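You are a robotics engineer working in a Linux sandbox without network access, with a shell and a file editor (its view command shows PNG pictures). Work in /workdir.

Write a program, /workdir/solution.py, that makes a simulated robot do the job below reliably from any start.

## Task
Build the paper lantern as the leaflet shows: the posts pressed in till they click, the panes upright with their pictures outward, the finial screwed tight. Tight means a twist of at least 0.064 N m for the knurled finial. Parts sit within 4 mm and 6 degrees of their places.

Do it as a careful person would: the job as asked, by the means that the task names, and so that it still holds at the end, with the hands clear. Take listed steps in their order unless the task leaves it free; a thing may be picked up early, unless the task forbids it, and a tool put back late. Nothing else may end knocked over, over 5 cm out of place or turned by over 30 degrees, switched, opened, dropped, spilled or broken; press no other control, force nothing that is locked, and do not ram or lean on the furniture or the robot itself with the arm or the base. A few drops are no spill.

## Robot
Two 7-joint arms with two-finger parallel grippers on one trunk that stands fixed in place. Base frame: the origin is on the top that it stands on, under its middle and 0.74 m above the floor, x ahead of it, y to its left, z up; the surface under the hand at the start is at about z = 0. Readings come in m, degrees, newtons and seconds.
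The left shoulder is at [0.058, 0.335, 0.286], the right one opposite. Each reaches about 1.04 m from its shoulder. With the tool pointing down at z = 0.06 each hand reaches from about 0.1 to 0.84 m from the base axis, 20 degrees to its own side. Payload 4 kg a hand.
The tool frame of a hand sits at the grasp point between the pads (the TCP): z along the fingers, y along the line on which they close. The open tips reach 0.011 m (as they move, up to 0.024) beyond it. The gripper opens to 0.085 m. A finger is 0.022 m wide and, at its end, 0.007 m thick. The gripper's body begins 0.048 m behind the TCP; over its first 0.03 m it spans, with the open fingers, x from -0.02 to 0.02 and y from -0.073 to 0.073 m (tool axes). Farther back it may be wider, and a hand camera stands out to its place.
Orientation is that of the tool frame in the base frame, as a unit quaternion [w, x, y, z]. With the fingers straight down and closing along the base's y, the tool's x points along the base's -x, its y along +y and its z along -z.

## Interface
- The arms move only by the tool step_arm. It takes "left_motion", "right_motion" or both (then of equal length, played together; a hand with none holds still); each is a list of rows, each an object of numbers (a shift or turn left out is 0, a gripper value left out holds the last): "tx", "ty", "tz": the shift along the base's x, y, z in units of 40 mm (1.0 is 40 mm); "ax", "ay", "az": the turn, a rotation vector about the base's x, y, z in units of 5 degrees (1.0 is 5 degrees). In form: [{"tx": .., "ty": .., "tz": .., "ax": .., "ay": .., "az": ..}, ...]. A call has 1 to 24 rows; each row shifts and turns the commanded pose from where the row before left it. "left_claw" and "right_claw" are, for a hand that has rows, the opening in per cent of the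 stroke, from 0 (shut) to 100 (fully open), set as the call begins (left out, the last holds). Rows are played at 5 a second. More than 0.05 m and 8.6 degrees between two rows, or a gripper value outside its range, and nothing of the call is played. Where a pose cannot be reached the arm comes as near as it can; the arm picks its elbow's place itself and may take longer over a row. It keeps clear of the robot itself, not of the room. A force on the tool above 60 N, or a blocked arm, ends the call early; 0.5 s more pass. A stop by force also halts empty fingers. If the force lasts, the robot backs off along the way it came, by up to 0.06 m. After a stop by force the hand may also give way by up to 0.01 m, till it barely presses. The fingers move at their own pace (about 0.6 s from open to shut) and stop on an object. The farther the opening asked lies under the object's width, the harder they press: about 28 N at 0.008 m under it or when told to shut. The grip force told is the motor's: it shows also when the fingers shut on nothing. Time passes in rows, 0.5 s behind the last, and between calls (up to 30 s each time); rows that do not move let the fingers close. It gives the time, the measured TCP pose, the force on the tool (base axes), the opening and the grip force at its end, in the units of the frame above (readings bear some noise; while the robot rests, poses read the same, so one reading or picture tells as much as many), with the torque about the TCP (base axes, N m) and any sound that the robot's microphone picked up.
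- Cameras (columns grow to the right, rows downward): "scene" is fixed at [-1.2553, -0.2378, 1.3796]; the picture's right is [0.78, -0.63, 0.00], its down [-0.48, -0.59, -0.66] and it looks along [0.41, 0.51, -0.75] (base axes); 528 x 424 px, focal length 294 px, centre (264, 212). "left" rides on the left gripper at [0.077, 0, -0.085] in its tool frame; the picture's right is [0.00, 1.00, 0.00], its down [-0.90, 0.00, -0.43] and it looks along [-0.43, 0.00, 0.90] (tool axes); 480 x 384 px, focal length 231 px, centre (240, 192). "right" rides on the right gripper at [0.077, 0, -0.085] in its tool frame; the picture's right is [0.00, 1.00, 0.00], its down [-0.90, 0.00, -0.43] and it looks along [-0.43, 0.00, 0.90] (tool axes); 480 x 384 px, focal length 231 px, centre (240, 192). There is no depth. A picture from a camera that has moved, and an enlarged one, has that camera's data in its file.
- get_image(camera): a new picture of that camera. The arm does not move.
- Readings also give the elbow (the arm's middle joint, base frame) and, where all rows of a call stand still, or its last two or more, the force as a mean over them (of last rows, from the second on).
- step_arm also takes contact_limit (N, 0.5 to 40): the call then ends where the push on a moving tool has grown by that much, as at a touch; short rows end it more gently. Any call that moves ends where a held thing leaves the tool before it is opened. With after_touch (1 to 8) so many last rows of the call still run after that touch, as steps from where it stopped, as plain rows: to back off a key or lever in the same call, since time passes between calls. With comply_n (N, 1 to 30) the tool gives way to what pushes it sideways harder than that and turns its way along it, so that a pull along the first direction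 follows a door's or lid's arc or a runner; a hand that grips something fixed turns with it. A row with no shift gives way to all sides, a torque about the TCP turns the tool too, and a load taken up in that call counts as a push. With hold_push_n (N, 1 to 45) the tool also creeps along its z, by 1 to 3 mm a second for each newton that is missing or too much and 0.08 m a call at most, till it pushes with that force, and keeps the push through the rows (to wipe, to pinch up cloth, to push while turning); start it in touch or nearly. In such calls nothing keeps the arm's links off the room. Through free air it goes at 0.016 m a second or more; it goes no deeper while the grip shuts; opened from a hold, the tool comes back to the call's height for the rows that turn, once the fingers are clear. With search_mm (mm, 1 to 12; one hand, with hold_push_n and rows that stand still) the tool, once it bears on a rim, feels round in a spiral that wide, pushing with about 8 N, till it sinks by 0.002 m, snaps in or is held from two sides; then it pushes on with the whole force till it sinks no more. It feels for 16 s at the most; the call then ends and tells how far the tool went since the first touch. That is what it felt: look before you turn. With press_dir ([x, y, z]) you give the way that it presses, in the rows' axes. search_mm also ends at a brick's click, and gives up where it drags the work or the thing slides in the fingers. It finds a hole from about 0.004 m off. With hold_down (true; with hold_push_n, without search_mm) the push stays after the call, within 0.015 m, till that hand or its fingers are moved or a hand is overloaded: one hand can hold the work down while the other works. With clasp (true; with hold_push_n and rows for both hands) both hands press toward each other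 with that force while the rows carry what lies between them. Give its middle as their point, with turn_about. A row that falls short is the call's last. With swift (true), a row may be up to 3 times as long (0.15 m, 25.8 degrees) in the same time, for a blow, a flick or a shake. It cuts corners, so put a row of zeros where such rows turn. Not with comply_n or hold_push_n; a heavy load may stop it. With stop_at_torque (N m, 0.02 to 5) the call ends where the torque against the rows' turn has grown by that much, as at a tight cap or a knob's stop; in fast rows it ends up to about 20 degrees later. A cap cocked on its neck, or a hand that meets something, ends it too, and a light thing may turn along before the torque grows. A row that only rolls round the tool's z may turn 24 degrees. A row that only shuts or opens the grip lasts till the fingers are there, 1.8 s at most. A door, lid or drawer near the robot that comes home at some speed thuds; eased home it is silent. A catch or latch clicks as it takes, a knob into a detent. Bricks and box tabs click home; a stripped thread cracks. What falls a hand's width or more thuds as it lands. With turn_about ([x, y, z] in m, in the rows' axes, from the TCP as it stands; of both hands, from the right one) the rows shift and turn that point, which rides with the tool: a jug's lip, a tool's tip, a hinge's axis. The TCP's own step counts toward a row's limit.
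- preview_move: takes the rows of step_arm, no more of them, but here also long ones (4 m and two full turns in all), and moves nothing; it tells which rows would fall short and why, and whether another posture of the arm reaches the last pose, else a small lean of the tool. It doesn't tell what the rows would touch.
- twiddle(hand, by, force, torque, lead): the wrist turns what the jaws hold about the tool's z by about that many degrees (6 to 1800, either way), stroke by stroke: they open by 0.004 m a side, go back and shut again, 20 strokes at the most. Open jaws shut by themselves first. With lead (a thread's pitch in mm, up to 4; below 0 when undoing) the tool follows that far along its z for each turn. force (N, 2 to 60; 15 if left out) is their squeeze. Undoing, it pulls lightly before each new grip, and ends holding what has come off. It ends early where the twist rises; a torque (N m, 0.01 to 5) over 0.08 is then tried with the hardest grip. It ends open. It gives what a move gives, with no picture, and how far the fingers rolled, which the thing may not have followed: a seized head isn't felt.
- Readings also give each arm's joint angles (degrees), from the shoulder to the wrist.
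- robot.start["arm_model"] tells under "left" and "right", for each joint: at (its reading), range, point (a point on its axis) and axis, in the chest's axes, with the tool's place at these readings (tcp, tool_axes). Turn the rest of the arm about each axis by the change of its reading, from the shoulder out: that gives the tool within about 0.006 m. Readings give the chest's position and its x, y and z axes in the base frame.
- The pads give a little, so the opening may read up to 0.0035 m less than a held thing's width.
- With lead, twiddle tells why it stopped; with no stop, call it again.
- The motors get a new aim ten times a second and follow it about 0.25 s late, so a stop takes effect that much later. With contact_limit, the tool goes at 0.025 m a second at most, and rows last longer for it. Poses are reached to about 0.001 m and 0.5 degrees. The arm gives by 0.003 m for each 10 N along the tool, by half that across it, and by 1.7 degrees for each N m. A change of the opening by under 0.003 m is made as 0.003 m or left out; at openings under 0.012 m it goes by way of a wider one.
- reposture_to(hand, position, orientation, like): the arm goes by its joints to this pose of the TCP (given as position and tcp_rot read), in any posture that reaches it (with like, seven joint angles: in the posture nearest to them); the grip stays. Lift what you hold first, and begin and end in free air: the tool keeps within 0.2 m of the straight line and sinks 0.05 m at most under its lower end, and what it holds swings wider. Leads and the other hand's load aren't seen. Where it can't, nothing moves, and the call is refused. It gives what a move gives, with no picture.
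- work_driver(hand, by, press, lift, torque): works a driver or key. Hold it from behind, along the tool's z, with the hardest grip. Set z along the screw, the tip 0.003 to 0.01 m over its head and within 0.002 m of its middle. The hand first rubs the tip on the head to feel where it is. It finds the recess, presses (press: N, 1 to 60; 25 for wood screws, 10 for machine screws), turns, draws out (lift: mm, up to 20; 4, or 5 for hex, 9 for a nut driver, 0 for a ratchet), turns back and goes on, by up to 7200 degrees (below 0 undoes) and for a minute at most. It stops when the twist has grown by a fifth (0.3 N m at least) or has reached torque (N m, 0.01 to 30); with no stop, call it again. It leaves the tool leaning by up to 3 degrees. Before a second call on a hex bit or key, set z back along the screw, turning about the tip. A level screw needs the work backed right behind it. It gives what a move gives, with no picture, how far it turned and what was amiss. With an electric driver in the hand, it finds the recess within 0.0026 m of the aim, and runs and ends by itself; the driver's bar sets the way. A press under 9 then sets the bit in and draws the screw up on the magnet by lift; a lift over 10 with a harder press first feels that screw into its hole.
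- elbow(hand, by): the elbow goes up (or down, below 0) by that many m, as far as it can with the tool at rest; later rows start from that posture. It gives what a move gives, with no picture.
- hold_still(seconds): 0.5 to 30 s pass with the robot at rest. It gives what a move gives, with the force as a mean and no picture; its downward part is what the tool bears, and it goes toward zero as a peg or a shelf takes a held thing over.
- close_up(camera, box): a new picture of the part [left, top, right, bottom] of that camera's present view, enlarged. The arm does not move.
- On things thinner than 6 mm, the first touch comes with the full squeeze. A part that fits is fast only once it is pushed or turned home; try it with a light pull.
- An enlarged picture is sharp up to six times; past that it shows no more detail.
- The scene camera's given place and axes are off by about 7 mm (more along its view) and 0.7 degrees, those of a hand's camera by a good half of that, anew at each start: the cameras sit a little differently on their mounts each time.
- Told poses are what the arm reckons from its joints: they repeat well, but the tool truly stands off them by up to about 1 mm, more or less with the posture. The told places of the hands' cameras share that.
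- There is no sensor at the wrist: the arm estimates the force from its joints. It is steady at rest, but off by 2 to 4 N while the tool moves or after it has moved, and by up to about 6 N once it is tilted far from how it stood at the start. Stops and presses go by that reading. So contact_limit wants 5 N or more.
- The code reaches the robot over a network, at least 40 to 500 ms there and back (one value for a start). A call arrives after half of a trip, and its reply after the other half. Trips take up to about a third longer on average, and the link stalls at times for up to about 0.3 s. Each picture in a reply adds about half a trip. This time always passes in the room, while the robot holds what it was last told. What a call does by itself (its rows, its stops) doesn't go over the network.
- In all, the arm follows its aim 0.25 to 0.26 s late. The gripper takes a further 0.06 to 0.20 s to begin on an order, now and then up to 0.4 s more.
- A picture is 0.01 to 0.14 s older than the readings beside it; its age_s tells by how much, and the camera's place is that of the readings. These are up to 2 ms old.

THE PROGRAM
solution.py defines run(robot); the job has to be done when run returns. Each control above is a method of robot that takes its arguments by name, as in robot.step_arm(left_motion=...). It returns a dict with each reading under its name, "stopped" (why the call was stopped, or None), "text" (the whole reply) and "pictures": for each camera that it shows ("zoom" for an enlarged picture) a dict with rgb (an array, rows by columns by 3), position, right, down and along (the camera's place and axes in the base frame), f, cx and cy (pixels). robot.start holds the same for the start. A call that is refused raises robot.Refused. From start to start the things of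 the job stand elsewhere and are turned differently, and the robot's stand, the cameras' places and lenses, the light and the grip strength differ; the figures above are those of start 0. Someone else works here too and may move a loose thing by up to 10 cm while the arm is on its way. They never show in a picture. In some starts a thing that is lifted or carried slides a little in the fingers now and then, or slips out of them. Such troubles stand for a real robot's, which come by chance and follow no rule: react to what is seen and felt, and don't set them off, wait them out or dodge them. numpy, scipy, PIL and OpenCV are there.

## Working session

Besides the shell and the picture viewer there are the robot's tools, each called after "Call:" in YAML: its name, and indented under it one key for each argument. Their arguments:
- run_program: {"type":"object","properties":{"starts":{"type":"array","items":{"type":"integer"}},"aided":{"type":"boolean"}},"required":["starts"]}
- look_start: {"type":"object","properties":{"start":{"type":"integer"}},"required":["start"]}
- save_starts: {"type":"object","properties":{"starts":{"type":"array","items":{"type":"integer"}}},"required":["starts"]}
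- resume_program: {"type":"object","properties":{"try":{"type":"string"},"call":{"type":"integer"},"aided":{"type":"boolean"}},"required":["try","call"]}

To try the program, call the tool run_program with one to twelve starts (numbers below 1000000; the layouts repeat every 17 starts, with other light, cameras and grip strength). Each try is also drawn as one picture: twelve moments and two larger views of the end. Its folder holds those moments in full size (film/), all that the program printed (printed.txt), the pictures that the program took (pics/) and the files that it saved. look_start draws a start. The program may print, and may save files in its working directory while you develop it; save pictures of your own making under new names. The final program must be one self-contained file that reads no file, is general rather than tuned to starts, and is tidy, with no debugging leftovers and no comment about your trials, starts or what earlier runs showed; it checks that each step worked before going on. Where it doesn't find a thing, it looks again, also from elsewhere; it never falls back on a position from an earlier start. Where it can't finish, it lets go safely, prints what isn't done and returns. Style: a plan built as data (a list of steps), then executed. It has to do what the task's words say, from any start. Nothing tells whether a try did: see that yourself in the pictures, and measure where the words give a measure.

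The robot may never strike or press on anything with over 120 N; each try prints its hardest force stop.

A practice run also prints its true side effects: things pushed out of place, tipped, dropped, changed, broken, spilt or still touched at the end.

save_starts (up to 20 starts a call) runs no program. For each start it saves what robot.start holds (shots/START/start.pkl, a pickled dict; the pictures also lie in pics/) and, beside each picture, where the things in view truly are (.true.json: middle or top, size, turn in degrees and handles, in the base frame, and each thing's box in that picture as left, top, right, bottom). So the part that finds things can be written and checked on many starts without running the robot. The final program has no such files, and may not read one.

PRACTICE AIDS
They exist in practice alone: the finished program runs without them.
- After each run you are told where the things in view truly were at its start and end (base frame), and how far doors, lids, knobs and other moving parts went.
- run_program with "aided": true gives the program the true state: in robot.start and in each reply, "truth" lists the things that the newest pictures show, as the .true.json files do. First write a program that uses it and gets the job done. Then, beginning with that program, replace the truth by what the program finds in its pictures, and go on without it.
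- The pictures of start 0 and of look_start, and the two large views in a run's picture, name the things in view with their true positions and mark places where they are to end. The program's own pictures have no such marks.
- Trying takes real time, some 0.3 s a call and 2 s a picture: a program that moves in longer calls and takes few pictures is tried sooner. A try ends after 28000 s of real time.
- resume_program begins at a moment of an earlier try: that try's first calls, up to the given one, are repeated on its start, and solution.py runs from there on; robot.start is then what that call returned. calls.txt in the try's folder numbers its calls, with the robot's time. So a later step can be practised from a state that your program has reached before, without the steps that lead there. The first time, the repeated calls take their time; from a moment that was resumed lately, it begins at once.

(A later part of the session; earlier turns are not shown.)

```bash
cd /workdir; ls; ls runs | tail -5; wc -l src/*.py devtail.py; cut -c1-200 runs/014_start2/log.txt | grep -v '^      #' | tail -80
```

```text
build.sh
cstat.py
dat.py
devtail.py
dv.py
lib0.py
log.txt
mm.py
mont.py
my
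o_cal.py
o_map.py
o_sur.py
pics
runs
shots
solution.py
src
start0
t_survey.py
tab.py
012_start111
012_start112
012_start113
013_start2
014_start2
  117 src/00_head.py
  227 src/10_shapes.py
  358 src/20_sight.py
  233 src/30_hand.py
  277 src/40_scene.py
  408 src/50_job.py
   73 devtail.py
 1693 total
   home_in [-0.5 -0.1 -0. ] -> [-0.7 -0.2 -0.2] ang 0.13
   fit040 t474 moon pane 0.96 (300.6 46.2 26.0|y-89.4 t0.4) base 0.82  post 0.83  post 0.89  post 0.93  post 0.92  | base[0,-0.4,0.1,0,0,0] View[0.5,-1.3,0.1,-0.2,-0.1,0] moon [0,-0.2,-1.3,0.3,0,-0.1]
STEP sliding in the tree pane t474 call 278
   grasp tree pane right pick (262.6 209.7 104.5|y103.9 t176.6) strain 0.00 place (301.6 -43.8 127.1|y-179.3 t179.9) strain 0.29
   fit041 t481 tree pane 0.92 (257.9 207.7 4.7|y14.8 t3.8) | tree [1.3,-0.5,0,0,0.4,1.0] cpu0.0
   home_in [-0.2  0.   0.7] -> [-0.2  0.   0.7] ang 0.20
   fit042 t492 base 0.83 (300.3 1.9 1.2|y0.6 t0.1) post 0.70  post 0.83  post 0.82  post 0.84  | base[-0.8,0.5,0,0,0,-0.1] cpu0.1
   fit043 t498 tree pane 0.93 (300.1 -42.9 149.4|y90.7 t0.4) base 0.85  post 0.72  post 0.86  post 0.84  post 0.88  | base[-0.2,-0.2,0.4,0,0.2,0] View[0.6,-0.6,1.2,-0.1,0,0] tree [0,0.5,0.1,0.2,0.4,-0
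   home_in [ 0.6 -0.3  0. ] -> [ 0.3 -0.2  0.4] ang 0.28
   fit044 t515 tree pane 0.96 (300.8 -43.3 26.3|y90.6 t0.5) base 0.87  post 0.69  post 0.86  post 0.86  post 0.78  | base[0.2,0.1,0.1,0.1,0,0.1] View[0.7,-0.7,-0.6,-0.3,0,0.1] tree [0,-0.1,-1.2,0.2,0.
STEP sliding in the star pane t515 call 305
   grasp star pane left pick (299.6 337.6 105.8|y-73.9 t164.5) strain 0.60 place (255.6 -1.7 127.5|y-89.3 t164.8) strain 0.00
   fit045 t532 star pane 0.94 (306.0 341.9 6.3|y15.1 t4.1) | star [0.9,-0.4,0,0,-0.9,-0.1] cpu0.0
   home_in [ 0.2 -0.4 -0.5] -> [ 0.2 -0.4 -0.5] ang 0.18
   fit046 t543 base 0.86 (300.2 0.9 1.7|y0.8 t0.3) post 0.69  post 0.80  post 0.54  post 0.73  | base[0,-0.9,0,0,0,0.1] cpu0.1
   fit047 t551 star pane 0.93 (255.5 0.3 145.2|y1.3 t1.0) base 0.84  post 0.75  post 0.83  post 0.86  post 0.82  | base[0.8,0,0.5,-0.2,-0.3,0] View[0.9,-0.5,1.4,-0.1,0.2,0.1] star [2.9,0.1,4.5,-0.2,-0
   fit048 t554 star pane 0.93 (255.8 0.6 149.6|y0.7 t0.0) base 0.83  post 0.71  post 0.78  post 0.81  post 0.84  | base[-0.1,-0.3,-0.1,-0.1,-0.1,0] View[0.6,-0.4,1.1,-0.1,0.2,0.1] star [0.8,0.5,0.3,-0
   home_in [ 0.1  1.  -0.2] -> [ 0.4 -0.3 -0.2] ang 0.19
   fit049 t571 star pane 0.95 (255.8 0.3 26.1|y0.6 t0.2) base 0.68  post 0.69  post 0.73  post 0.88  post 0.80  | base[-0.2,0.2,-0.1,0.1,-0.1,-0.1] View[-0.6,-0.1,0.4,-0.1,0.1,0] star [0.1,0,-1.6,0.2,
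STEP putting on the roof t571 call 341
   grasp roof right pick (404.4 -201.3 56.5|y-0.0 t180.0) strain 0.29 place (300.0 0.7 182.4|y0.6 t179.7) strain 0.00
   fit050 t582 roof 0.97 (405.2 -199.3 0.6|y0.4 t0.0) | roof[0.8,2.0,0.6,0,0,0.4] cpu0.0
   home_in [ 0.3 -0.2 -0.9] -> [ 0.3 -0.2 -0.9] ang 0.12
   fit051 t592 base 0.81 (300.4 0.5 1.9|y1.9 t0.3) post 0.68  post 0.78  post 0.00  post 0.00  | base[-0.4,-0.3,0,0,0,1.2] cpu0.1
   fit052 t605 roof 0.88 (300.9 0.8 149.4|y1.8 t0.3) base 0.72  post 0.76  post 0.00  post 0.88  post 0.88  | base[-0.3,1.1,0,0,0.2,-1.2] View[0.5,-0.8,0.7,-0.1,-0.1,0] roof[0.4,-0.6,-0.5,0,0.1,0] cpu
   home_in [ 0.7 -0.2  0.1] -> [-0.7  0.7  0.7] ang 0.22
   fit053 t617 roof 0.91 (300.1 1.9 125.9|y0.7 t0.1) base 0.67  post 0.82  post 0.00  post 0.87  post 0.88  | base[0.6,0.3,-0.4,0,0.1,0] View[0.8,-0.5,1.0,0,-0.1,0] roof[-0.4,0,0.4,0.1,0.1,0] cpu0.3
STEP finding the finial t617 call 371
   search finial (426.0 14.0 0.0|y0.0 t0.0) 0.66
   search finial (420.1 5.4 11.8|y51.9 t90.0) 0.79
   search finial (430.0 12.0 0.0|y0.0 t0.0) 0.18
   search finial (424.1 2.1 11.8|y60.6 t90.0) 0.22
   search finial (430.0 16.0 0.0|y0.0 t0.0) 0.48
   search finial (422.1 6.1 11.8|y60.6 t90.0) 0.57
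   search finial (430.0 16.0 0.0|y0.0 t0.0) 0.33
   search finial (426.1 27.9 11.8|y-83.1 t90.0) 0.42
   search finial (430.0 16.0 0.0|y0.0 t0.0) 0.46
   search finial (422.1 6.1 11.8|y60.6 t90.0) 0.61
   search finial (430.0 16.0 0.0|y0.0 t0.0) 0.38
   search finial (420.1 7.4 11.8|y51.9 t90.0) 0.44
   search finial (428.0 16.0 0.0|y0.0 t0.0) 0.47
   search finial (420.1 5.4 11.8|y51.9 t90.0) 0.60
   search finial (428.0 16.0 0.0|y0.0 t0.0) 0.32
   search finial (422.1 6.1 11.8|y60.6 t90.0) 0.43
   TROUBLE t690 the finial is nowhere to be seen
   search finial (426.0 14.0 0.0|y0.0 t0.0) 0.64
   search finial (420.1 5.4 11.8|y51.9 t90.0) 0.77
   search finial (426.0 14.0 0.0|y0.0 t0.0) 0.23
   search finial (428.1 29.9 11.8|y-83.1 t90.0) 0.31
   search finial (430.0 16.0 0.0|y0.0 t0.0) 0.50
   search finial (420.1 5.4 11.8|y51.9 t90.0) 0.66
   search finial (430.0 16.0 0.0|y0.0 t0.0) 0.43
   search finial (418.3 7.0 11.8|y43.3 t90.0) 0.61
   search finial (430.0 16.0 0.0|y0.0 t0.0) 0.47
   search finial (422.1 6.1 11.8|y60.6 t90.0) 0.55
   search finial (430.0 16.0 0.0|y0.0 t0.0) 0.35
   search finial (420.1 7.4 11.8|y51.9 t90.0) 0.53
   search finial (428.0 16.0 0.0|y0.0 t0.0) 0.51
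   search finial (420.1 5.4 11.8|y51.9 t90.0) 0.62
   search finial (428.0 16.0 0.0|y0.0 t0.0) 0.45
   search finial (420.1 5.4 11.8|y51.9 t90.0) 0.64
   TROUBLE t764 the finial is nowhere to be seen
   search finial (426.0 14.0 0.0|y0.0 t0.0) 0.64
   search finial (420.1 5.4 11.8|y51.9 t90.0) 0.77
   search finial (434.0 18.0 0.0|y0.0 t0.0) 0.21
   search finial (422.1 4.1 11.8|y60.6 t90.0) 0.28
   search finial (428.0 16.0 0.0|y0.0 t0.0) 0.50
   search finial (422.1 6.1 11.8|y60.6 t90.0) 0.60
   search finial (428.0 16.0 0.0|y0.0 t0.0) 0.43
   search finial (420.1 7.4 11.8|y51.9 t90.0) 0.60
   search finial (430.0 16.0 0.0|y0.0 t0.0) 0.46
   search finial (422.1 6.1 11.8|y60.6 t90.0) 0.56
   search finial (430.0 16.0 0.0|y0.0 t0.0) 0.38
   search finial (420.1 7.4 11.8|y51.9 t90.0) 0.52
   search finial (428.0 16.0 0.0|y0.0 t0.0) 0.48
   search finial (420.1 5.4 11.8|y51.9 t90.0) 0.57
   search finial (428.0 16.0 0.0|y0.0 t0.0) 0.46
   search finial (420.1 7.4 11.8|y51.9 t90.0) 0.64
   TROUBLE t835 the finial is nowhere to be seen
END t835
```

```bash
cd /workdir; cat src/00_head.py src/10_shapes.py
```

```text
"""Builds the paper lantern: posts, tea light, panes, roof and finial.

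The hand cameras find every part by its colour and outline and measure it again in the
fingers. The job is a list of steps; each step is checked before the next one begins.
Lengths are in metres, angles in degrees, poses are 4 x 4 matrices in the base frame.
"""
import functools
import heapq
import itertools
import math

import cv2
import numpy as np
from scipy.spatial import ConvexHull
from scipy.spatial.transform import Rotation
from scipy.special import expit

MM = 0.001
UP = np.array([0.0, 0.0, 1.0])
STROKE = 0.085
STILL = {"tx": 0.0}


class Trouble(Exception):
    """An action did not turn out as it should."""


# ---------------------------------------------------------------- poses

def shift(x=0.0, y=0.0, z=0.0):
    pose = np.eye(4)
    pose[:3, 3] = x, y, z
    return pose


def turn(x=0.0, y=0.0, z=0.0):
    """A turn by a rotation vector in degrees."""
    pose = np.eye(4)
    pose[:3, :3] = cv2.Rodrigues(np.radians([x, y, z]))[0]
    return pose


def inverse(pose):
    back = np.eye(4)
    back[:3, :3] = pose[:3, :3].T
    back[:3, 3] = -pose[:3, :3].T @ pose[:3, 3]
    return back


def apply(pose, points):
    return np.asarray(points, float) @ pose[:3, :3].T + pose[:3, 3]


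def unit(vector):
    return vector / np.maximum(np.linalg.norm(vector, axis=-1, keepdims=True), 1e-12)


def wrap(angle, period=360.0):
    return (angle + period / 2) % period - period / 2


def azimuth(vector):
    return math.degrees(math.atan2(vector[1], vector[0]))


def angle_between(a, b):
    return math.degrees(math.acos(np.clip(unit(a) @ unit(b), -1.0, 1.0)))


def difference(start, end):
    """The shift and the turn (base axes) that lead from one pose to another."""
    spin = Rotation.from_matrix(end[:3, :3] @ start[:3, :3].T).as_rotvec(degrees=True)
    return end[:3, 3] - start[:3, 3], spin


def moved(pose, offset=(0, 0, 0), spin=(0, 0, 0)):
    """The pose shifted along, and turned in place about, the base axes."""
    result = turn(*spin) @ pose
    result[:3, 3] = pose[:3, 3] + offset
    return result


def raised(pose, height):
    return moved(pose, height * UP)


def at_height(pose, z):
    return raised(pose, z - pose[2, 3])


def gap(a, b):
    """Distance and angle between two poses."""
    offset, spin = difference(a, b)
    return np.linalg.norm(offset), np.linalg.norm(spin)


def pointing_down(heading, lean=0.0):
    """Tool axes with the camera looking toward heading; lean turns its view downward."""
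    return turn(z=heading) @ turn(y=180.0 + lean)


class Frame:
    """A pose that may ride on another frame."""

    def __init__(self, pose=None, carrier=None):
        self.pose, self.carrier = pose, carrier

    @property
    def world(self):
        return self.pose if self.carrier is None else self.carrier.world @ self.pose

    def attach(self, carrier):
        """Changes the carrier and stays in place."""
        self.pose = self.world if carrier is None else inverse(carrier.world) @ self.world
        self.carrier = carrier


# ---------------------------------------------------------------- shapes

class Solid:
    """A convex body. Its paint names the colour that lies within its outline."""

    def __init__(self, corners, paint=None):
        hull = ConvexHull(corners)
        self.corners, self.paint = hull.points[hull.vertices], paint
        self.planes = np.unique(hull.equations.round(7), axis=0)
        face, corner = np.nonzero(hull.neighbors > np.arange(len(hull.neighbors))[:, None])
        self.ends = hull.points[hull.simplices[face[:, None], (corner[:, None] + [1, 2]) % 3]]
        self.faces = hull.equations[np.stack([face, hull.neighbors[face, corner]], axis=1)]

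    def distance(self, points):
        """How far the points lie outside, at least; below 0 inside."""
        return (points @ self.planes[:, :3].T + self.planes[:, 3]).max(axis=-1)

    def entry(self, eye, rays):
        """At which multiple of each ray it enters the body; infinite where it does not."""
        height = self.planes[:, :3] @ eye + self.planes[:, 3]
        slope = rays @ self.planes[:, :3].T
        crossing = -height / np.where(np.abs(slope) < 1e-9, 1e-9, slope)
        falling = slope <= -1e-9
        near = np.where(falling, crossing, -np.inf).max(axis=-1)
        far = np.where(falling, np.inf, crossing).min(axis=-1)
        return np.where((near < far) & (near > 0), near, np.inf)

    def dots(self, spacing):
        """Points along all its edges."""
        counts = np.ceil(np.linalg.norm(self.ends[:, 1] - self.ends[:, 0], axis=1) / spacing).astype(int)
        return np.vstack([self.corners] + [np.linspace(*ends, n + 1)[1:-1] for ends, n in zip(self.ends, counts)])

    def outline(self, eye):
        """The edges that bound the body as seen from the eye."""
        facing = self.faces[..., :3] @ eye + self.faces[..., 3] > 0
        return self.ends[facing[:, 0] != facing[:, 1]]


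def block(x, y, z, paint=None):
    """A box from three ranges in mm; a single number is a half width."""
    ranges = [(-r, r) if np.isscalar(r) else r for r in (x, y, z)]
    return Solid(np.array(list(itertools.product(*ranges))) * MM, paint)


def stack(levels, paint=None, sides=4):
    """A square or round body from (height, half width) levels in mm."""
    angles = np.radians((np.arange(sides) + 0.5) * 360 / sides)
    ring = np.column_stack([np.cos(angles), np.sin(angles)]) / (math.sqrt(0.5) if sides == 4 else 1)
    return Solid([np.append(xy * half, z) * MM for z, half in levels for xy in ring], paint)


def placed(solid, pose):
    return Solid(apply(pose, solid.corners), solid.paint)


def limb(start, end, radius):
    """A round rod between two points."""
    balls = radius * 1.06 * unit(np.array([d for d in itertools.product((-1, 0, 1), repeat=3) if any(d)]))
    return Solid(np.vstack([start + balls, end + balls]))


class Thing(Frame):
    """A rigid thing: its solids, the flat marks on them and after how many degrees it repeats."""

    def __init__(self, name, solids, marks=(), period=360.0):
        super().__init__()
        self.name, self.solids, self.marks, self.period = name, solids, list(marks), period
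        self.paint = solids[0].paint
        self.corners = np.vstack([solid.corners for solid in solids])
        self.centre = (self.corners.min(0) + self.corners.max(0)) / 2
        self.radius = np.linalg.norm(self.corners - self.centre, axis=1).max()
        self.rests = [np.eye(4)]

    @property
    def extent(self):
        return apply(self.world, self.corners)

    @property
    def middle(self):
        return apply(self.world, self.centre)

    def distance(self, points):
        local = apply(inverse(self.world), points)
        return np.min([solid.distance(local) for solid in self.solids], axis=0)

    def entry(self, eye, rays):
        back = inverse(self.world)
        eye, rays = apply(back, eye), rays @ back[:3, :3].T
        return np.min([solid.entry(eye, rays) for solid in self.solids], axis=0)


class Part(Thing):
    """A thing to be fitted, with the way to hold it (in mm).

    The pads meet it where it is width wide, at a height, and reach one of the depths beyond.
    """

    def __init__(self, name, solids, period, width, height, depths, headings):
        super().__init__(name, solids, period=period)
        self.width, self.height, self.depths = width * MM, height * MM, np.array(depths) * MM
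        self.headings = headings
        self.rests.append(shift(z=self.corners[:, 0].max()) @ turn(y=90) @ shift(z=-self.centre[2]))

    def grasps(self):
        """Tool poses in the part's frame, each with a price for a shallow hold."""
        for heading, lean in itertools.product(self.headings, range(-90, 91, 15)):
            for rank, depth in enumerate(self.depths):
                yield (shift(z=self.height) @ pointing_down(heading, lean)
                       @ shift(z=depth - tip_reach(self.width))), 0.4 * rank


def fixed(name, solids, pose=np.eye(4)):
    thing = Thing(name, solids)
    thing.pose = pose
    return thing


# Each part has its origin under its middle. The lantern's x points away from the white mark,
# a pane's x away from its picture.
SOCKETS = [shift(x * MM, y * MM, 14 * MM) for x in (45, -45) for y in (45, -45)]
TEA_LIGHT_PLACE = shift(z=20 * MM)
PANE_PLACES = {side: turn(z=angle) @ shift(-45 * MM, 0, 26 * MM)
               for side, angle in (("front", 0), ("right", 90), ("back", 180), ("left", -90))}
ROOF_PLACE = shift(z=124 * MM)
STUD_TOP = shift(z=57 * MM)
POST_SLOTS = [shift(x * MM, y * MM, 10 * MM) for x in (30, -30) for y in (30, -30)]
PANE_SLOTS = [shift(x * MM, y * MM, 6 * MM) for x in (38, -38) for y in (58, -58)]
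SQUARE, ROUND = range(0, 360, 90), range(0, 360, 30)


def make_base():
    flat = (26.0, 26.05)
    marks = [block((-65.5, -55.5), 25, flat, "white"), stack([(z, 20.5) for z in flat], sides=24)]
    marks += [placed(block(6, 6, flat), at_height(socket, 0)) for socket in SOCKETS]
    return Thing("base", [block(66, 66, (0, 26), "brown")], marks, period=90)


def make_post():
    solids = [stack([(12, 9), (110, 9), (118, 7.5)], "dark wood"), block(5.5, 5.5, (0, 12), "light wood")]
    return Part("post", solids, 90, 18, 98, (14, 5, -2), SQUARE)


def make_tea_light():
    solids = [stack([(0, 19), (20, 19)], "white", 24), stack([(20, 1.5), (26, 4), (38, 0.6)], "brass", 8)]
    return Part("tea light", solids, 1, 38, 14, (5.5,), ROUND)


def make_pane(picture, paint):
    return Part(f"{picture} pane", [block(1.2, 39.6, (0, 104.5), paint)], 180, 2.4, 90, (14,), (90, -90))


def make_roof():
    solids = [stack([(12, 58), (31, 16)], "orange"), block(62, 62, (0, 12), "wood"),
              block(16, 16, (31, 49), "wood"), stack([(49, 3), (57, 3)], "brass", 8)]
    return Part("roof", solids, 90, 32, 41, (7.5, 4), SQUARE)


def make_finial():
    solids = [stack([(0, 12), (14, 12)], "brass", 16),
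              stack([(16, 4), (21, 7), (25, 5.5), (32, 0.8)], "brass", 12)]
    return Part("finial", solids, 1, 24, 8, (5.5, 2.5, 0), ROUND)


def make_post_rack():
    return Thing("post rack", [block(52, 52, (0, 22), "light wood")], period=90)


def make_pane_rack():
    return Thing("pane rack", [block(58, 108, (0, 22), "light wood")], period=180)


def make_leaflet():
    corners = [(x, y, z) for y in (-210, 210) for x, z in ((-96, 0), (96, 0), (0, 265))]
    return Thing("leaflet", [Solid(np.array(corners) * MM, "paper")], period=180)


def make_mast():
    return fixed("mast", [stack([(0, 54), (80, 54)], sides=12), block((-120, 78), 30, (75, 118)),
                          block(22, 22, (100, 1000))])


def tip_reach(opening):
    """How far the finger tips reach beyond the TCP."""
    return float(np.interp(opening, [0, 0.02, 0.039, 0.06, STROKE], [24, 24, 22.4, 18.5, 11])) * MM


def gripper(opening):
    """The gripper's solids in the tool frame; the first two are its finger tips."""
    half, tip = opening / 2 / MM, tip_reach(opening) / MM
    knuckle = 61 + 13 * opening / STROKE
    finger = [(11, half, tip), (11, half + 7.5, tip), (11, half + 14, tip - 18),
              (11, half, tip - 38), (11, half + 14, tip - 38)]
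    link = [(14, half + 4, tip - 36), (14, half + 17, tip - 30), (20, half + 33, tip - 46),
            (20, knuckle, -60), (20, knuckle, -95), (20, 10, -95), (20, 10, -55)]
    solids = [Solid([np.array([sx * x, sy * y, z]) * MM for x, y, z in part for sx in (-1, 1)])
              for part in (finger, link) for sy in (-1, 1)]
    return solids + [block(20, 38, (-80, -48)), stack([(-78, 39), (-170, 46)], sides=12),
                     block((-53, -35), 18, (-120, -80)), block((62, 98), 14, (-120, -79)),
                     block((30, 76), 46, (-156, -124))]


@functools.cache
def gripper_dots(millimetres):
    """Points all over the hand at an opening, and the room that each of them wants."""
    solids = gripper(millimetres * MM) + [stack([(-170, 47), (-350, 47)], sides=10)]
    tips = np.vstack([solid.dots(5 * MM) for solid in solids[:2]])
    rest = np.vstack([solid.dots(11 * MM) for solid in solids[2:]])
    return np.vstack([tips, rest]), np.repeat([1.2 * MM, 5 * MM], [len(tips), len(rest)])


def room(points, obstacles):
    """How far each point is from the table and from the nearest obstacle."""
    gaps = points[:, 2].copy()
    for thing in obstacles:
        near = np.linalg.norm(points - thing.middle, axis=1) < thing.radius + 0.06
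        if near.any():
            gaps[near] = np.minimum(gaps[near], thing.distance(points[near]))
    return gaps


def clearance(pose, opening, obstacles):
    """The room to spare around the whole hand, and around all but its finger tips."""
    points, wanted = gripper_dots(round(opening / MM))
    spare = room(apply(pose, points), obstacles) - wanted
    return spare.min(), spare[wanted > 2 * MM].min()
```

```bash
cd /workdir; cat src/20_sight.py src/30_hand.py
```

```text
# ---------------------------------------------------------------- pictures

# Ranges of hue (degrees; red is 0, yellow -75), saturation and lightness (logarithmic; the
# table's lightness is 0), after the table's own colour has corrected the camera's cast.
PAINTS = {
    "table": ((125, 160), (0.15, 0.36), (-0.8, 0.5)),
    "brown": ((-50, -8), (0.09, 0.5), (-1.8, 0.45)),
    "dark wood": ((-70, 0), (0.06, 0.8), (-3.0, -0.2)),
    "light wood": ((-88, -49), (0.18, 0.6), (-0.7, 0.9)),
    "orange": ((-60, -28), (0.38, 1.1), (-1.0, 0.7)),
    "wood": ((-85, -5), (0.08, 1.1), (-3.0, 0.9)),
    "brass": ((-105, -58), (0.16, 2.5), (-3.0, 0.9)),
    "yellow": ((-95, -60), (0.52, 2.5), (-1.5, 0.9)),
    "red": ((-22, 16), (0.42, 2.0), (-1.6, 0.3)),
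    "green": ((-175, -112), (0.18, 1.5), (-1.7, 0.4)),
    "blue": ((88, 124), (0.27, 1.5), (-1.7, 0.2)),
    "white": ((-360, 360), (-1, 0.13), (0.22, 2.0)),
    "paper": ((-360, 360), (-1, 0.15), (-0.45, 2.0)),
}
TABLE_CHROMA = np.array([-0.19, 0.14])


def told_camera(picture):
    """The camera's pose as the robot reckons it: x right, y down, z along the view."""
    pose = shift(*picture["position"])
    axes = np.column_stack([picture["right"], picture["down"], picture["along"]])
    pose[:3, :3] = Rotation.from_matrix(axes).as_matrix()
    return pose


def tint(rgb):
    """Red and blue against green, and lightness, all as logarithms."""
    red, green, blue = np.moveaxis(np.log(rgb + 8.0), -1, 0)
    return np.stack([red - green, blue - green, (red + green + blue) / 3], axis=-1)


def within(value, limits, softness):
    return expit((value - limits[0]) / softness) * expit((limits[1] - value) / softness)


class View(Frame):
    """A picture with the pose of its camera and the parts of the robot that are in the way."""

    def __init__(self, picture, lens, robot_parts, table_tint=None):
        super().__init__(told_camera(picture))
        self.lens, self.robot_parts = lens, robot_parts
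        self.rgb = picture["rgb"].astype(np.float32)
        self.size = np.array(self.rgb.shape[1::-1])
        self.focal = picture["f"]
        self.centre = np.array([picture["cx"], picture["cy"]]) - 0.5
        self.table_tint = self.gauge_table(table_tint)
        self.maps = {}

    @property
    def camera(self):
        return self.world @ self.lens.pose

    @property
    def eye(self):
        return self.camera[:3, 3]

    def project(self, points):
        """The pixels and the depths of points."""
        local = apply(inverse(self.camera), points)
        depth = np.maximum(local[..., 2], 1e-3)
        return local[..., :2] / depth[..., None] * self.focal + self.centre, depth

    def rays(self, pixels):
        """The directions of pixels, each of depth 1."""
        flat = (pixels - self.centre) / self.focal
        return np.concatenate([flat, np.ones_like(flat[..., :1])], axis=-1) @ self.camera[:3, :3].T

    def coarse_rays(self, step=4):
        return self.rays(np.dstack(np.meshgrid(*(np.arange(step / 2, n, step) for n in self.size))))

    def shows(self, pixels, border=0):
        return ((pixels >= border) & (pixels <= self.size - 1 - border)).all(axis=-1)

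    def gauge_table(self, known):
        """The table's tint: first the commonest bluish one, later only its lightness anew."""
        tints = tint(cv2.blur(self.rgb, (3, 3))[::4, ::4]).reshape(-1, 3)
        if known is None:
            bluish = tints[(tints[:, 2] > 4.2) & (tints[:, 1] > tints[:, 0] + 0.05)]
            counts, *edges = np.histogram2d(bluish[:, 0], bluish[:, 1], 60, [[-0.6, 0.6]] * 2)
            peak = np.unravel_index(cv2.GaussianBlur(counts, (3, 3), 0).argmax(), counts.shape)
            known = np.array([edges[0][peak[0]] + 0.01, edges[1][peak[1]] + 0.01, 4.85])
        alike = tints[(np.abs(tints - known) < [0.05, 0.05, 0.6]).all(axis=1)]
        if len(alike) < 0.08 * len(tints):
            return known
        return np.array([*known[:2], np.percentile(alike[:, 2], 60)])

    def likeness(self, rgb, paint):
        """From 0 to 1, how well colours match a paint."""
        red, blue, light = np.moveaxis(tint(rgb) - self.table_tint + [*TABLE_CHROMA, 0], -1, 0)
        hues, saturations, lights = PAINTS[paint]
        match = (within(np.degrees(np.arctan2(blue, red)), hues, 2.5)
                 * within(np.hypot(red, blue), saturations, 0.018) * within(light, lights, 0.05))
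        if paint in ("white", "paper"):
            match = np.maximum(match, expit((rgb.min(axis=-1) - 232) / 4))
        return match

    def map(self, paint):
        if paint not in self.maps:
            smooth = cv2.GaussianBlur(self.rgb, (0, 0), 0.6)
            self.maps[paint] = self.likeness(smooth, paint).astype(np.float32)
        return self.maps[paint]

    def depth_map(self, things):
        """How far the view is free of the robot and the things, at a quarter of the size."""
        if "robot" not in self.maps:
            rays = self.coarse_rays()
            self.maps["robot"] = np.min([p.entry(self.eye, rays) for p in self.robot_parts], axis=0)
        depths = [thing.entry(self.eye, self.coarse_rays()) for thing in things]
        nearest = np.min(depths + [self.maps["robot"]], axis=0)
        return cv2.erode(np.minimum(nearest, 9.0).astype(np.float32), np.ones((2, 2), np.uint8))


def sample(image, pixels):
    """The image between its pixels; pixels is a table of (column, row) pairs."""
    return cv2.remap(image, pixels.astype(np.float32), None, cv2.INTER_LINEAR,
                     borderMode=cv2.BORDER_REPLICATE)


def evidence(views, depths, paint, points):
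    """How much a table of points shows the paint in the views, and whether any view sees them."""
    total, seen = np.zeros(points.shape[:-1]), np.zeros(points.shape[:-1])
    for view, free in zip(views, depths):
        pixels, depth = view.project(points)
        visible = view.shows(pixels) & (sample(free, (pixels - 2) / 4) > depth - 4 * MM)
        total += visible * sample(view.map(paint), pixels)
        seen += visible
    return total / np.maximum(seen, 1), np.minimum(seen, 1)


def coverage(view, points, paint, others):
    """The share of the visible points that show a paint, and the share that is visible."""
    pixels, depth = view.project(points)
    visible = view.shows(pixels)
    for thing in view.robot_parts + list(others):
        visible &= thing.entry(view.eye, view.rays(pixels)) > depth - 1 * MM
    like = sample(view.map(paint), pixels[None])[0]
    return (like * visible).sum() / max(visible.sum(), 1), visible.mean()


def search(views, thing, rest, centre, radius, others):
    """The best place, by colour, for a thing that rests in a given way; and its score up to 1.

    The thing is cut into a few level slices. Within a slice the views should agree on its
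    paint, and around it on another one, best on the table's.
    """
    body = [solid for solid in thing.solids if solid.paint == thing.paint]
    corners = apply(rest, np.vstack([solid.corners for solid in body]))
    span = np.linalg.norm(corners[:, :2], axis=1).max()
    step = float(np.clip(span / 22, 2 * MM, 8 * MM))

    def plane(half):
        count = math.ceil(half / step)
        return np.dstack(np.meshgrid(*[np.arange(-count, count + 1) * step] * 2, [0.0]))

    grid, patch = plane(radius + span) + centre * [1, 1, 0], plane(span + 5 * step)

    def cut(z, yaw):
        local = apply(inverse(turn(z=yaw) @ rest), patch + z * UP)
        return np.float32(np.min([solid.distance(local) for solid in body], axis=0) < 0.3 * step)

    low, high = corners[:, 2].min(), corners[:, 2].max()
    areas = {z: cut(z, 10).sum() for z in low + (high - low) * np.array([0.1, 0.5, 0.9])}
    depths = [view.depth_map(others) for view in views]
    bare = 0.6 if apply(rest, thing.corners)[:, 2].min() < 3 * MM else 0.0
    slices = {}
    for z in (z for z in areas if areas[z] > 0.8 * max(areas.values())):
        paint, seen = evidence(views, depths, thing.paint, grid + z * UP)
        table, _ = evidence(views, depths, "table", grid + z * UP)
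        slices[z] = np.float32(paint ** 2), np.float32(np.maximum(paint ** 2, bare * (seen - table) ** 2))
    near = np.linalg.norm(grid[..., :2] - centre[:2], axis=-1) <= radius
    period = thing.period if rest[2, 2] > 0.9 else 360.0
    best = (None, -1.0)
    for yaw in np.arange(0, period, np.clip(math.degrees(1.5 * step / span), 3, 15)):
        score = 0.0
        for z, (inner, outer) in slices.items():
            inside = cut(z, yaw)
            away = cv2.distanceTransform(np.uint8(1 - inside), cv2.DIST_L2, 3)
            around = np.float32((away > 1.5) & (away < 4.5))
            score = (score + cv2.filter2D(inner, -1, inside / inside.sum())
                     - cv2.filter2D(outer, -1, around / around.sum()))
        score = np.where(near, score / len(slices), -1.0)
        peak = np.unravel_index(score.argmax(), score.shape)
        if score[peak] > best[1]:
            best = shift(*grid[peak]) @ turn(z=yaw) @ rest, float(score[peak])
    return best


class Outline:
    """Points on a thing's outline in one view, and the edges that the picture has near them."""

    def __init__(self, view, thing, others, reach):
        self.view, self.thing = view, thing
        self.points, self.normals, paints = self.trace(others)
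        self.count = len(self.points)
        if not self.count:
            return
        self.pixels, depth = view.project(apply(thing.world, self.points))
        self.scale = view.focal / np.median(depth)
        self.stride = max(1.0, reach * self.scale / 30)
        self.half = math.ceil(reach * self.scale / self.stride) + 2
        self.strength, self.offsets = self.scan(paints)

    def trace(self, others):
        """Visible points along the outline, with their outward directions in the picture."""
        view, pose = self.view, self.thing.world
        found = []
        for solid in self.thing.solids + self.thing.marks:
            ends = solid.outline(apply(inverse(pose), view.eye))
            pixels, depth = view.project(apply(pose, ends))
            run = pixels[:, 1] - pixels[:, 0]
            lengths = np.linalg.norm(run, axis=1) * (depth.min(axis=1) > 0.02)
            spacing = max(2.5, min(lengths.sum(), 1500) / 130)
            along = np.arange(spacing / 2, lengths.sum(), spacing)
            edge = np.searchsorted(np.cumsum(lengths), along)
            share = 1 - (np.cumsum(lengths)[edge] - along) / lengths[edge]
            points = ends[edge, 0] + share[:, None] * (ends[edge, 1] - ends[edge, 0])
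            normals = unit(run[edge, ::-1] * [1, -1])
            inward = view.project(apply(pose, solid.corners.mean(0)))[0] - pixels[edge, 0]
            normals *= -np.sign((normals * inward).sum(axis=1, keepdims=True))
            found.append((points, normals, np.full(len(points), solid.paint or "")))
        points, normals, paints = map(np.concatenate, zip(*found))
        pixels, depth = view.project(apply(pose, points))
        keep = view.shows(pixels, 4)
        beside = view.rays(pixels + normals * (0.4 * MM * view.focal / depth)[:, None])
        for other in view.robot_parts + others + [self.thing]:
            keep &= other.entry(view.eye, beside) > depth - 1.5 * MM
        for solid in self.thing.solids:
            behind = solid.entry(apply(inverse(pose), view.eye), beside @ pose[:3, :3]) < np.inf
            keep &= ~(behind & (paints == solid.paint))
        return points[keep], normals[keep], paints[keep]

    def scan(self, paints):
        """Strength and exact offset of the edges across each point, step by step."""
        steps = np.arange(-self.half - 4, self.half + 5) * self.stride
        line = self.pixels[:, None] + steps[:, None] * self.normals[:, None]
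        aside = self.normals[:, None, ::-1] * [1, -1]
        image = cv2.GaussianBlur(self.view.rgb, (0, 0), 0.55 * self.stride)
        colours = np.mean([sample(image, line + k * aside) for k in (-1, 0, 1)], axis=0)
        slope = np.linalg.norm(colours[:, 2:] - colours[:, :-2], axis=-1)
        before, slope, after = slope[:, 2:-4], slope[:, 3:-3], slope[:, 4:-2]
        contrast = slope / (colours[:, 4:-4].mean(axis=-1) + 40)
        strength = contrast ** 2 / (contrast ** 2 + 0.12 ** 2) * (slope >= np.maximum(before, after))
        for paint in set(paints) - {""}:
            like = self.view.likeness(colours[paints == paint], paint)
            inner = np.maximum(like[:, 1:-7], like[:, 2:-6])
            outer = np.minimum(like[:, 7:-1], like[:, 8:])
            strength[paints == paint] *= (0.25 + 0.75 * inner) * (1 - 0.55 * outer)
        strength[paints == ""] *= 0.7
        strength *= self.view.shows(line[:, 4:-4], 2)
        bend = np.maximum(2 * slope - before - after, 1e-6)
        return strength, steps[4:-4] + self.stride * np.clip((after - before) / bend / 2, -0.5, 0.5)

    def motion(self):
        """How far each point has moved outward since it was traced, in pixels."""
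        pixels, _ = self.view.project(apply(self.thing.world, self.points))
        return ((pixels - self.pixels) * self.normals).sum(axis=1)

    def gain(self, motions, slack):
        """The edge strength that each of several motions would come to lie on."""
        width = math.hypot(0.8, slack * self.scale / self.stride)
        kernel = np.exp(-0.5 * (np.arange(-12, 13) / width) ** 2)
        table = np.max([k * np.roll(np.pad(self.strength, ((0, 0), (12, 12))), i - 12, axis=1)
                        for i, k in enumerate(kernel)], axis=0)
        index = np.clip(np.rint(motions / self.stride).astype(int) + self.half + 12, 0, table.shape[1] - 1)
        return table[np.arange(self.count), index].sum(axis=1)

    def match(self, slack):
        """For each point the way to its edge, in pixels, and the trust in that edge."""
        misses = self.offsets - self.motion()[:, None]
        trust = self.strength * np.exp(-0.5 * (misses / math.hypot(0.8, slack * self.scale)) ** 2)
        best = np.arange(self.count), trust.argmax(axis=1)
        return misses[best], trust[best]


class Unknown:
    """A frame whose pose is open by a spread (3 in mm, 3 in degrees) about a pivot.

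    The first, rough search for edges ranges over roam times that spread.
    """

    def __init__(self, frame, spread, pivot=None, roam=1.0):
        self.frame, self.start, self.roam = frame, frame.pose, roam
        self.pivot = shift(*frame.pose[:3, 3]) if pivot is None else pivot
        self.spread = np.array(spread, float)
        self.set(np.zeros(6))

    def set(self, value):
        """Moves the frame; the value counts in spreads."""
        self.value, change = value, value * self.spread
        self.frame.pose = (self.pivot @ shift(*change[:3] * MM) @ turn(*change[3:])
                           @ inverse(self.pivot) @ self.start)

    def slopes(self, outlines):
        """How the outlines' points move with each of the six values."""
        def motion():
            return np.concatenate([outline.motion() for outline in outlines])
        value, now, columns = self.value, motion(), []
        for nudge in np.eye(6) * 0.01:
            self.set(value + nudge)
            columns.append((motion() - now) / 0.01 if nudge @ self.spread else 0 * now)
        self.set(value)
        return np.column_stack(columns)


def scatter(outlines, unknown, slack):
    """Tries many values of an unknown and keeps the one that puts the outlines on most edges."""
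    chance = np.random.default_rng(0)
    slopes = np.split(unknown.slopes(outlines), np.cumsum([o.count for o in outlines])[:-1])
    movers = [(o, s * unknown.roam) for o, s in zip(outlines, slopes) if np.abs(s).max() * unknown.roam > 0.7]
    best = np.zeros(6)
    for width, count in ((1.1, 2500), (0.35, 600), (0.12, 300)) if movers else ():
        tries = best + np.vstack([np.zeros(6), chance.normal(0, width, (count, 6))]) * (unknown.spread > 0)
        gains = sum(o.gain(o.motion() + tries @ s.T, slack) for o, s in movers)
        doubt = ((tries + unknown.value / unknown.roam) ** 2).sum(axis=1) * 0.004 * sum(o.count for o, _ in movers)
        best = tries[(gains - doubt).argmax()]
    unknown.set(unknown.value + best * unknown.roam)


def fit(views, things, unknowns, others=(), reach=6 * MM, slack=0.8 * MM):
    """Adjusts the unknowns until the things' outlines lie on the edges in the views.

    Gives for each thing the share of its visible outline that found an edge.
    """
    def trace(span):
        everything = list(dict.fromkeys([*things, *others]))
        found = [Outline(view, thing, [t for t in everything if t is not thing], span)
                 for view in views for thing in things]
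        return [outline for outline in found if outline.count >= 4]

    outlines = trace(reach)
    for unknown in unknowns if outlines else ():
        scatter(outlines, unknown, slack)
    for slacks in ((1.5 * slack, slack), (slack, slack / 2, slack / 3)):
        outlines = trace(4 * slack)
        if not outlines:
            break
        slopes = np.hstack([unknown.slopes(outlines) for unknown in unknowns])
        variance = np.concatenate([np.full(o.count, max(1.0, o.count / 16) * (0.1 + (0.15 * MM * o.scale) ** 2))
                                   for o in outlines])
        for now in slacks:
            misses, trust = map(np.concatenate, zip(*(outline.match(now) for outline in outlines)))
            weighted = slopes.T * trust / variance
            values = np.concatenate([unknown.value for unknown in unknowns])
            values = values + np.linalg.solve(weighted @ slopes + np.eye(len(values)), weighted @ misses - values)
            for unknown, value in zip(unknowns, values.reshape(-1, 6)):
                unknown.set(value)
    support = {}
    for thing in things:
        trust = np.concatenate([[]] + [o.match(slack / 2)[1] for o in outlines if o.thing is thing])
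        support[thing] = float((trust > 0.2).sum() / (len(trust) + 6))
    return support


# ---------------------------------------------------------------- arms

class Hand(Frame):
    """One arm with its gripper and camera; its frame is the tool's."""

    def __init__(self, rig, name):
        super().__init__()
        self.rig, self.name = rig, name
        self.side = 1.0 if name == "left" else -1.0
        start = rig.reply
        model = start["arm_model"][name]
        chest = shift(*start["chest position"])
        chest[:3, :3] = np.transpose(start["chest axes"])
        _, self.shoulder, _, elbow, _, wrist, _ = apply(chest, model["point"])
        self.upper_arm = np.linalg.norm(elbow - self.shoulder)
        self.forearm = np.linalg.norm(wrist - elbow)
        self.length = np.linalg.norm(apply(chest, model["tcp"]) - wrist)
        self.roll_sense = np.sign(np.dot(model["axis"][6], model["tool_axes"][2]))
        self.column = fixed("column", [limb(self.shoulder * [1, 1, 0], self.shoulder, 0.052)])
        self.read_pose()
        self.resync()
        self.mount = inverse(self.pose) @ told_camera(start["pictures"][name])
        self.lens = Frame(np.eye(4))
        self.table_tint = self.held = None

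    def reading(self, key):
        return self.rig.reply[f"{self.name}_{key}"]

    def read_pose(self):
        w, x, y, z = self.reading("tcp_rot")
        self.pose = shift(*self.reading("position"))
        self.pose[:3, :3] = Rotation.from_quat([x, y, z, w]).as_matrix()

    @property
    def opening(self):
        return float(np.clip(self.reading("grip_width"), 0.0, STROKE))

    @property
    def camera(self):
        """The camera's pose in the tool frame, as calibrated."""
        return self.mount @ self.lens.pose

    def posture(self, pose):
        """Reach, wrist bend, last joint's angle and elbow for a tool pose, elbow up."""
        wrist = apply(pose, [0, 0, -self.length])
        reach = np.linalg.norm(wrist - self.shoulder)
        line = unit(wrist - self.shoulder)
        along = (self.upper_arm ** 2 - self.forearm ** 2 + reach ** 2) / (2 * reach)
        out = math.sqrt(max(self.upper_arm ** 2 - along ** 2, 1e-4))
        elbow = self.shoulder + along * line + out * unit(UP - line[2] * line)
        forearm = unit(wrist - elbow) @ pose[:3, :3]
        roll = -self.roll_sense * azimuth(forearm)
        return reach, angle_between(forearm, UP), roll, elbow

    def strain(self, pose):
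        """0 for a comfortable tool pose; over 1 where the joints do not allow it."""
        reach, bend, roll, _ = self.posture(pose)
        return max(0.0, (0.32 - reach) / 0.064, (reach - 0.64) / 0.078, (bend - 90) / 24,
                   (35 - bend) / 23, (abs(roll) - 115) / 55)

    def body(self):
        """The arm and the gripper where they are now."""
        elbow = np.array(self.reading("elbow"))
        wrist, flange = apply(self.pose, [[0, 0, -self.length], [0, 0, -0.2]])
        arm = [limb(self.shoulder, elbow, 0.05), limb(elbow, wrist, 0.048), limb(wrist, flange, 0.046)]
        return [fixed("arm", arm), fixed("gripper", gripper(self.opening), self.pose)]

    def resync(self):
        """Takes the measured pose as the commanded one, after the robot has changed that."""
        self.aim, self.samples = self.pose, 0

    def settle(self):
        """Refines the idea of the commanded pose from a reading in free air."""
        offset, spin = difference(self.aim, self.pose)
        if np.linalg.norm(offset) > 2.2 * MM or np.linalg.norm(spin) > 1.0:
            self.samples = 0
        self.samples += 1
        gain = max(1.0 / self.samples, 0.2)
        self.aim = moved(self.aim, gain * offset, gain * spin)

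    def route(self, goals):
        """Poses along straight legs, each turning the way that the last joint allows."""
        start, roll, poses = self.aim, self.reading("joint angles")[6], []
        for goal in goals:
            offset, _ = difference(start, goal)
            yaw = wrap(azimuth(goal[:3, 1]) - azimuth(start[:3, 1]))
            _, rest = difference(start, moved(goal, spin=(0, 0, -yaw)))
            ways = []
            for swing in (yaw, yaw - math.copysign(360.0, yaw)):
                count = math.ceil(max(np.linalg.norm(offset) / 0.3, 1e-3,
                                      (abs(swing) + np.linalg.norm(rest)) / 45.0))
                leg = [moved(moved(start, offset * k / count, rest * k / count),
                             spin=(0, 0, swing * k / count)) for k in range(1, count + 1)]
                rolls = np.unwrap([roll] + [self.posture(p)[2] for p in [start] + leg], period=360)
                ways.append((max(abs(rolls[-1]), 178.0), abs(swing), rolls[-1], leg))
            _, _, roll, leg = min(ways, key=lambda way: way[:2])
            poses += leg
            start = goal
        return poses

    def rows(self, poses, step=None):
        """Rows that lead from the commanded pose through the poses."""
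        rows = []
        for start, end in zip([self.aim] + poses, poses):
            offset, spin = difference(start, end)
            count = 1
            if step:
                count = math.ceil(max(np.linalg.norm(offset) / step, 1e-3,
                                      np.linalg.norm(spin) / min(8.4, 600 * step)))
            values = [*(offset / 0.04 / count), *(spin / 5.0 / count)]
            rows += [dict(zip(("tx", "ty", "tz", "ax", "ay", "az"), map(float, values)))] * count
        return rows

    def can_follow(self, goals):
        """Asks the robot whether the arm gets through the poses from where it is."""
        try:
            rows = self.rows(self.route(goals))
            text = self.rig.robot.preview_move(**{f"{self.name}_motion": rows})["text"]
        except self.rig.robot.Refused:
            return False
        return "fall short" not in text

    def play(self, rows, opening=None, **options):
        """Plays rows, in as many calls as they need, until one is stopped."""
        if opening is not None:
            options[f"{self.name}_claw"] = float(np.clip(100.0 * opening / STROKE, 0.0, 100.0))
        for first in range(0, len(rows), 24):
            options[f"{self.name}_motion"] = rows[first:first + 24]
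            reply = self.rig.call("step_arm", **options)
            if reply["stopped"]:
                self.resync()
                break
        if self.held and not self.holds(self.held):
            self.resync()
            raise Trouble(f"the {self.held.name} has left the fingers")
        return reply

    def holds(self, part):
        return max(part.width - 4 * MM, 0.4 * part.width) < self.opening < part.width + 3 * MM

    def move(self, *goals, step=0.048, opening=None):
        """Moves through free air."""
        reply = self.play(self.rows(self.route(goals), step) + [STILL], opening)
        distance, angle = gap(goals[-1], self.pose)
        if reply["stopped"] or distance > 0.012 or angle > 4.0:
            self.resync()
            raise Trouble(f"the {self.name} hand did not arrive: {reply['stopped'] or 'out of reach'}")
        self.aim = goals[-1]
        self.settle()

    def home_in(self, goal, point, tolerance):
        """Corrects the tool's place until a point of the tool frame is where the goal puts it."""
        for _ in range(4):
            miss = apply(goal, point) - apply(self.pose, point)
            if np.linalg.norm(miss * [1, 1, 0.5]) < tolerance:
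                break
            self.play(self.rows([moved(self.aim, 0.8 * miss)]) + [STILL])
        self.aim, self.samples = goal, 0

    def feel(self, *goals, step=3 * MM, force=6.0):
        """Moves slowly until the last goal or a touch; tells whether it touched."""
        touched = bool(self.play(self.rows(list(goals), step), contact_limit=force)["stopped"])
        if not touched:
            self.aim = goals[-1]
        return touched

    def press(self, force, rows=4, **options):
        """Pushes straight down with a force, in newtons."""
        self.play([STILL] * rows, hold_push_n=force, press_dir=[0.0, 0.0, -1.0], **options)
        self.resync()

    def set_opening(self, opening):
        self.play([STILL] * 4, opening)

    def look(self, points=None, margin=1.15):
        """A picture: the whole one, or the enlarged part that holds the points."""
        box = None if points is None else self.frame_box(points, margin)
        if box is None:
            picture = self.rig.robot.get_image(camera=self.name)["pictures"][self.name]
        else:
            picture = self.rig.robot.close_up(camera=self.name, box=box)["pictures"]["zoom"]
        self.pose = told_camera(picture) @ inverse(self.mount)
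        view = View(picture, self.lens, self.rig.body(), self.table_tint)
        self.table_tint = view.table_tint
        return view

    def frame_box(self, points, margin):
        """The part of the picture that holds the points; None where that is all of it."""
        whole = self.rig.robot.start["pictures"][self.name]
        size = np.array(whole["rgb"].shape[1::-1], float)
        local = apply(inverse(self.pose @ self.camera), points)
        pixels = local[:, :2] / np.maximum(local[:, 2:], 0.02) * whole["f"] + [whole["cx"], whole["cy"]]
        low, high = np.clip(pixels.min(0), 0, size), np.clip(pixels.max(0), 0, size)
        width = 10 * math.ceil(max(margin * ((high - low) / size).max(), 1 / 6) * size[0] / 10)
        if width >= size[0]:
            return None
        extent = size * width / size[0]
        corner = np.round(np.clip((low + high - extent) / 2, 0, size - extent))
        return [round(v) for v in (*corner, *(corner + extent))]

    def viewpoint(self, target, distance, heading, lean):
        """The tool pose from which the camera sees the target in its middle."""
        axes = pointing_down(heading, lean)
        return shift(*(target - apply(axes @ self.camera, [0, 0, distance]))) @ axes


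class Rig:
    """The robot with its latest readings."""

    def __init__(self, robot):
        self.robot, self.reply = robot, robot.start
        self.hands = [Hand(self, "left"), Hand(self, "right")]
        self.stand = [make_mast()] + [hand.column for hand in self.hands]
        self.clicks = 0

    def call(self, tool, **arguments):
        try:
            self.reply = getattr(self.robot, tool)(**arguments)
        except self.robot.Refused as refusal:
            raise Trouble(f"{tool} was refused: {refusal}") from refusal
        for hand in self.hands:
            hand.read_pose()
        heard = " ".join(line for line in self.reply["text"].splitlines() if "heard" in line)
        self.clicks += "snap" in heard or "click" in heard
        return self.reply

    def other(self, hand):
        return self.hands[hand is self.hands[0]]

    def body(self):
        return self.stand + [thing for hand in self.hands for thing in hand.body()]
```

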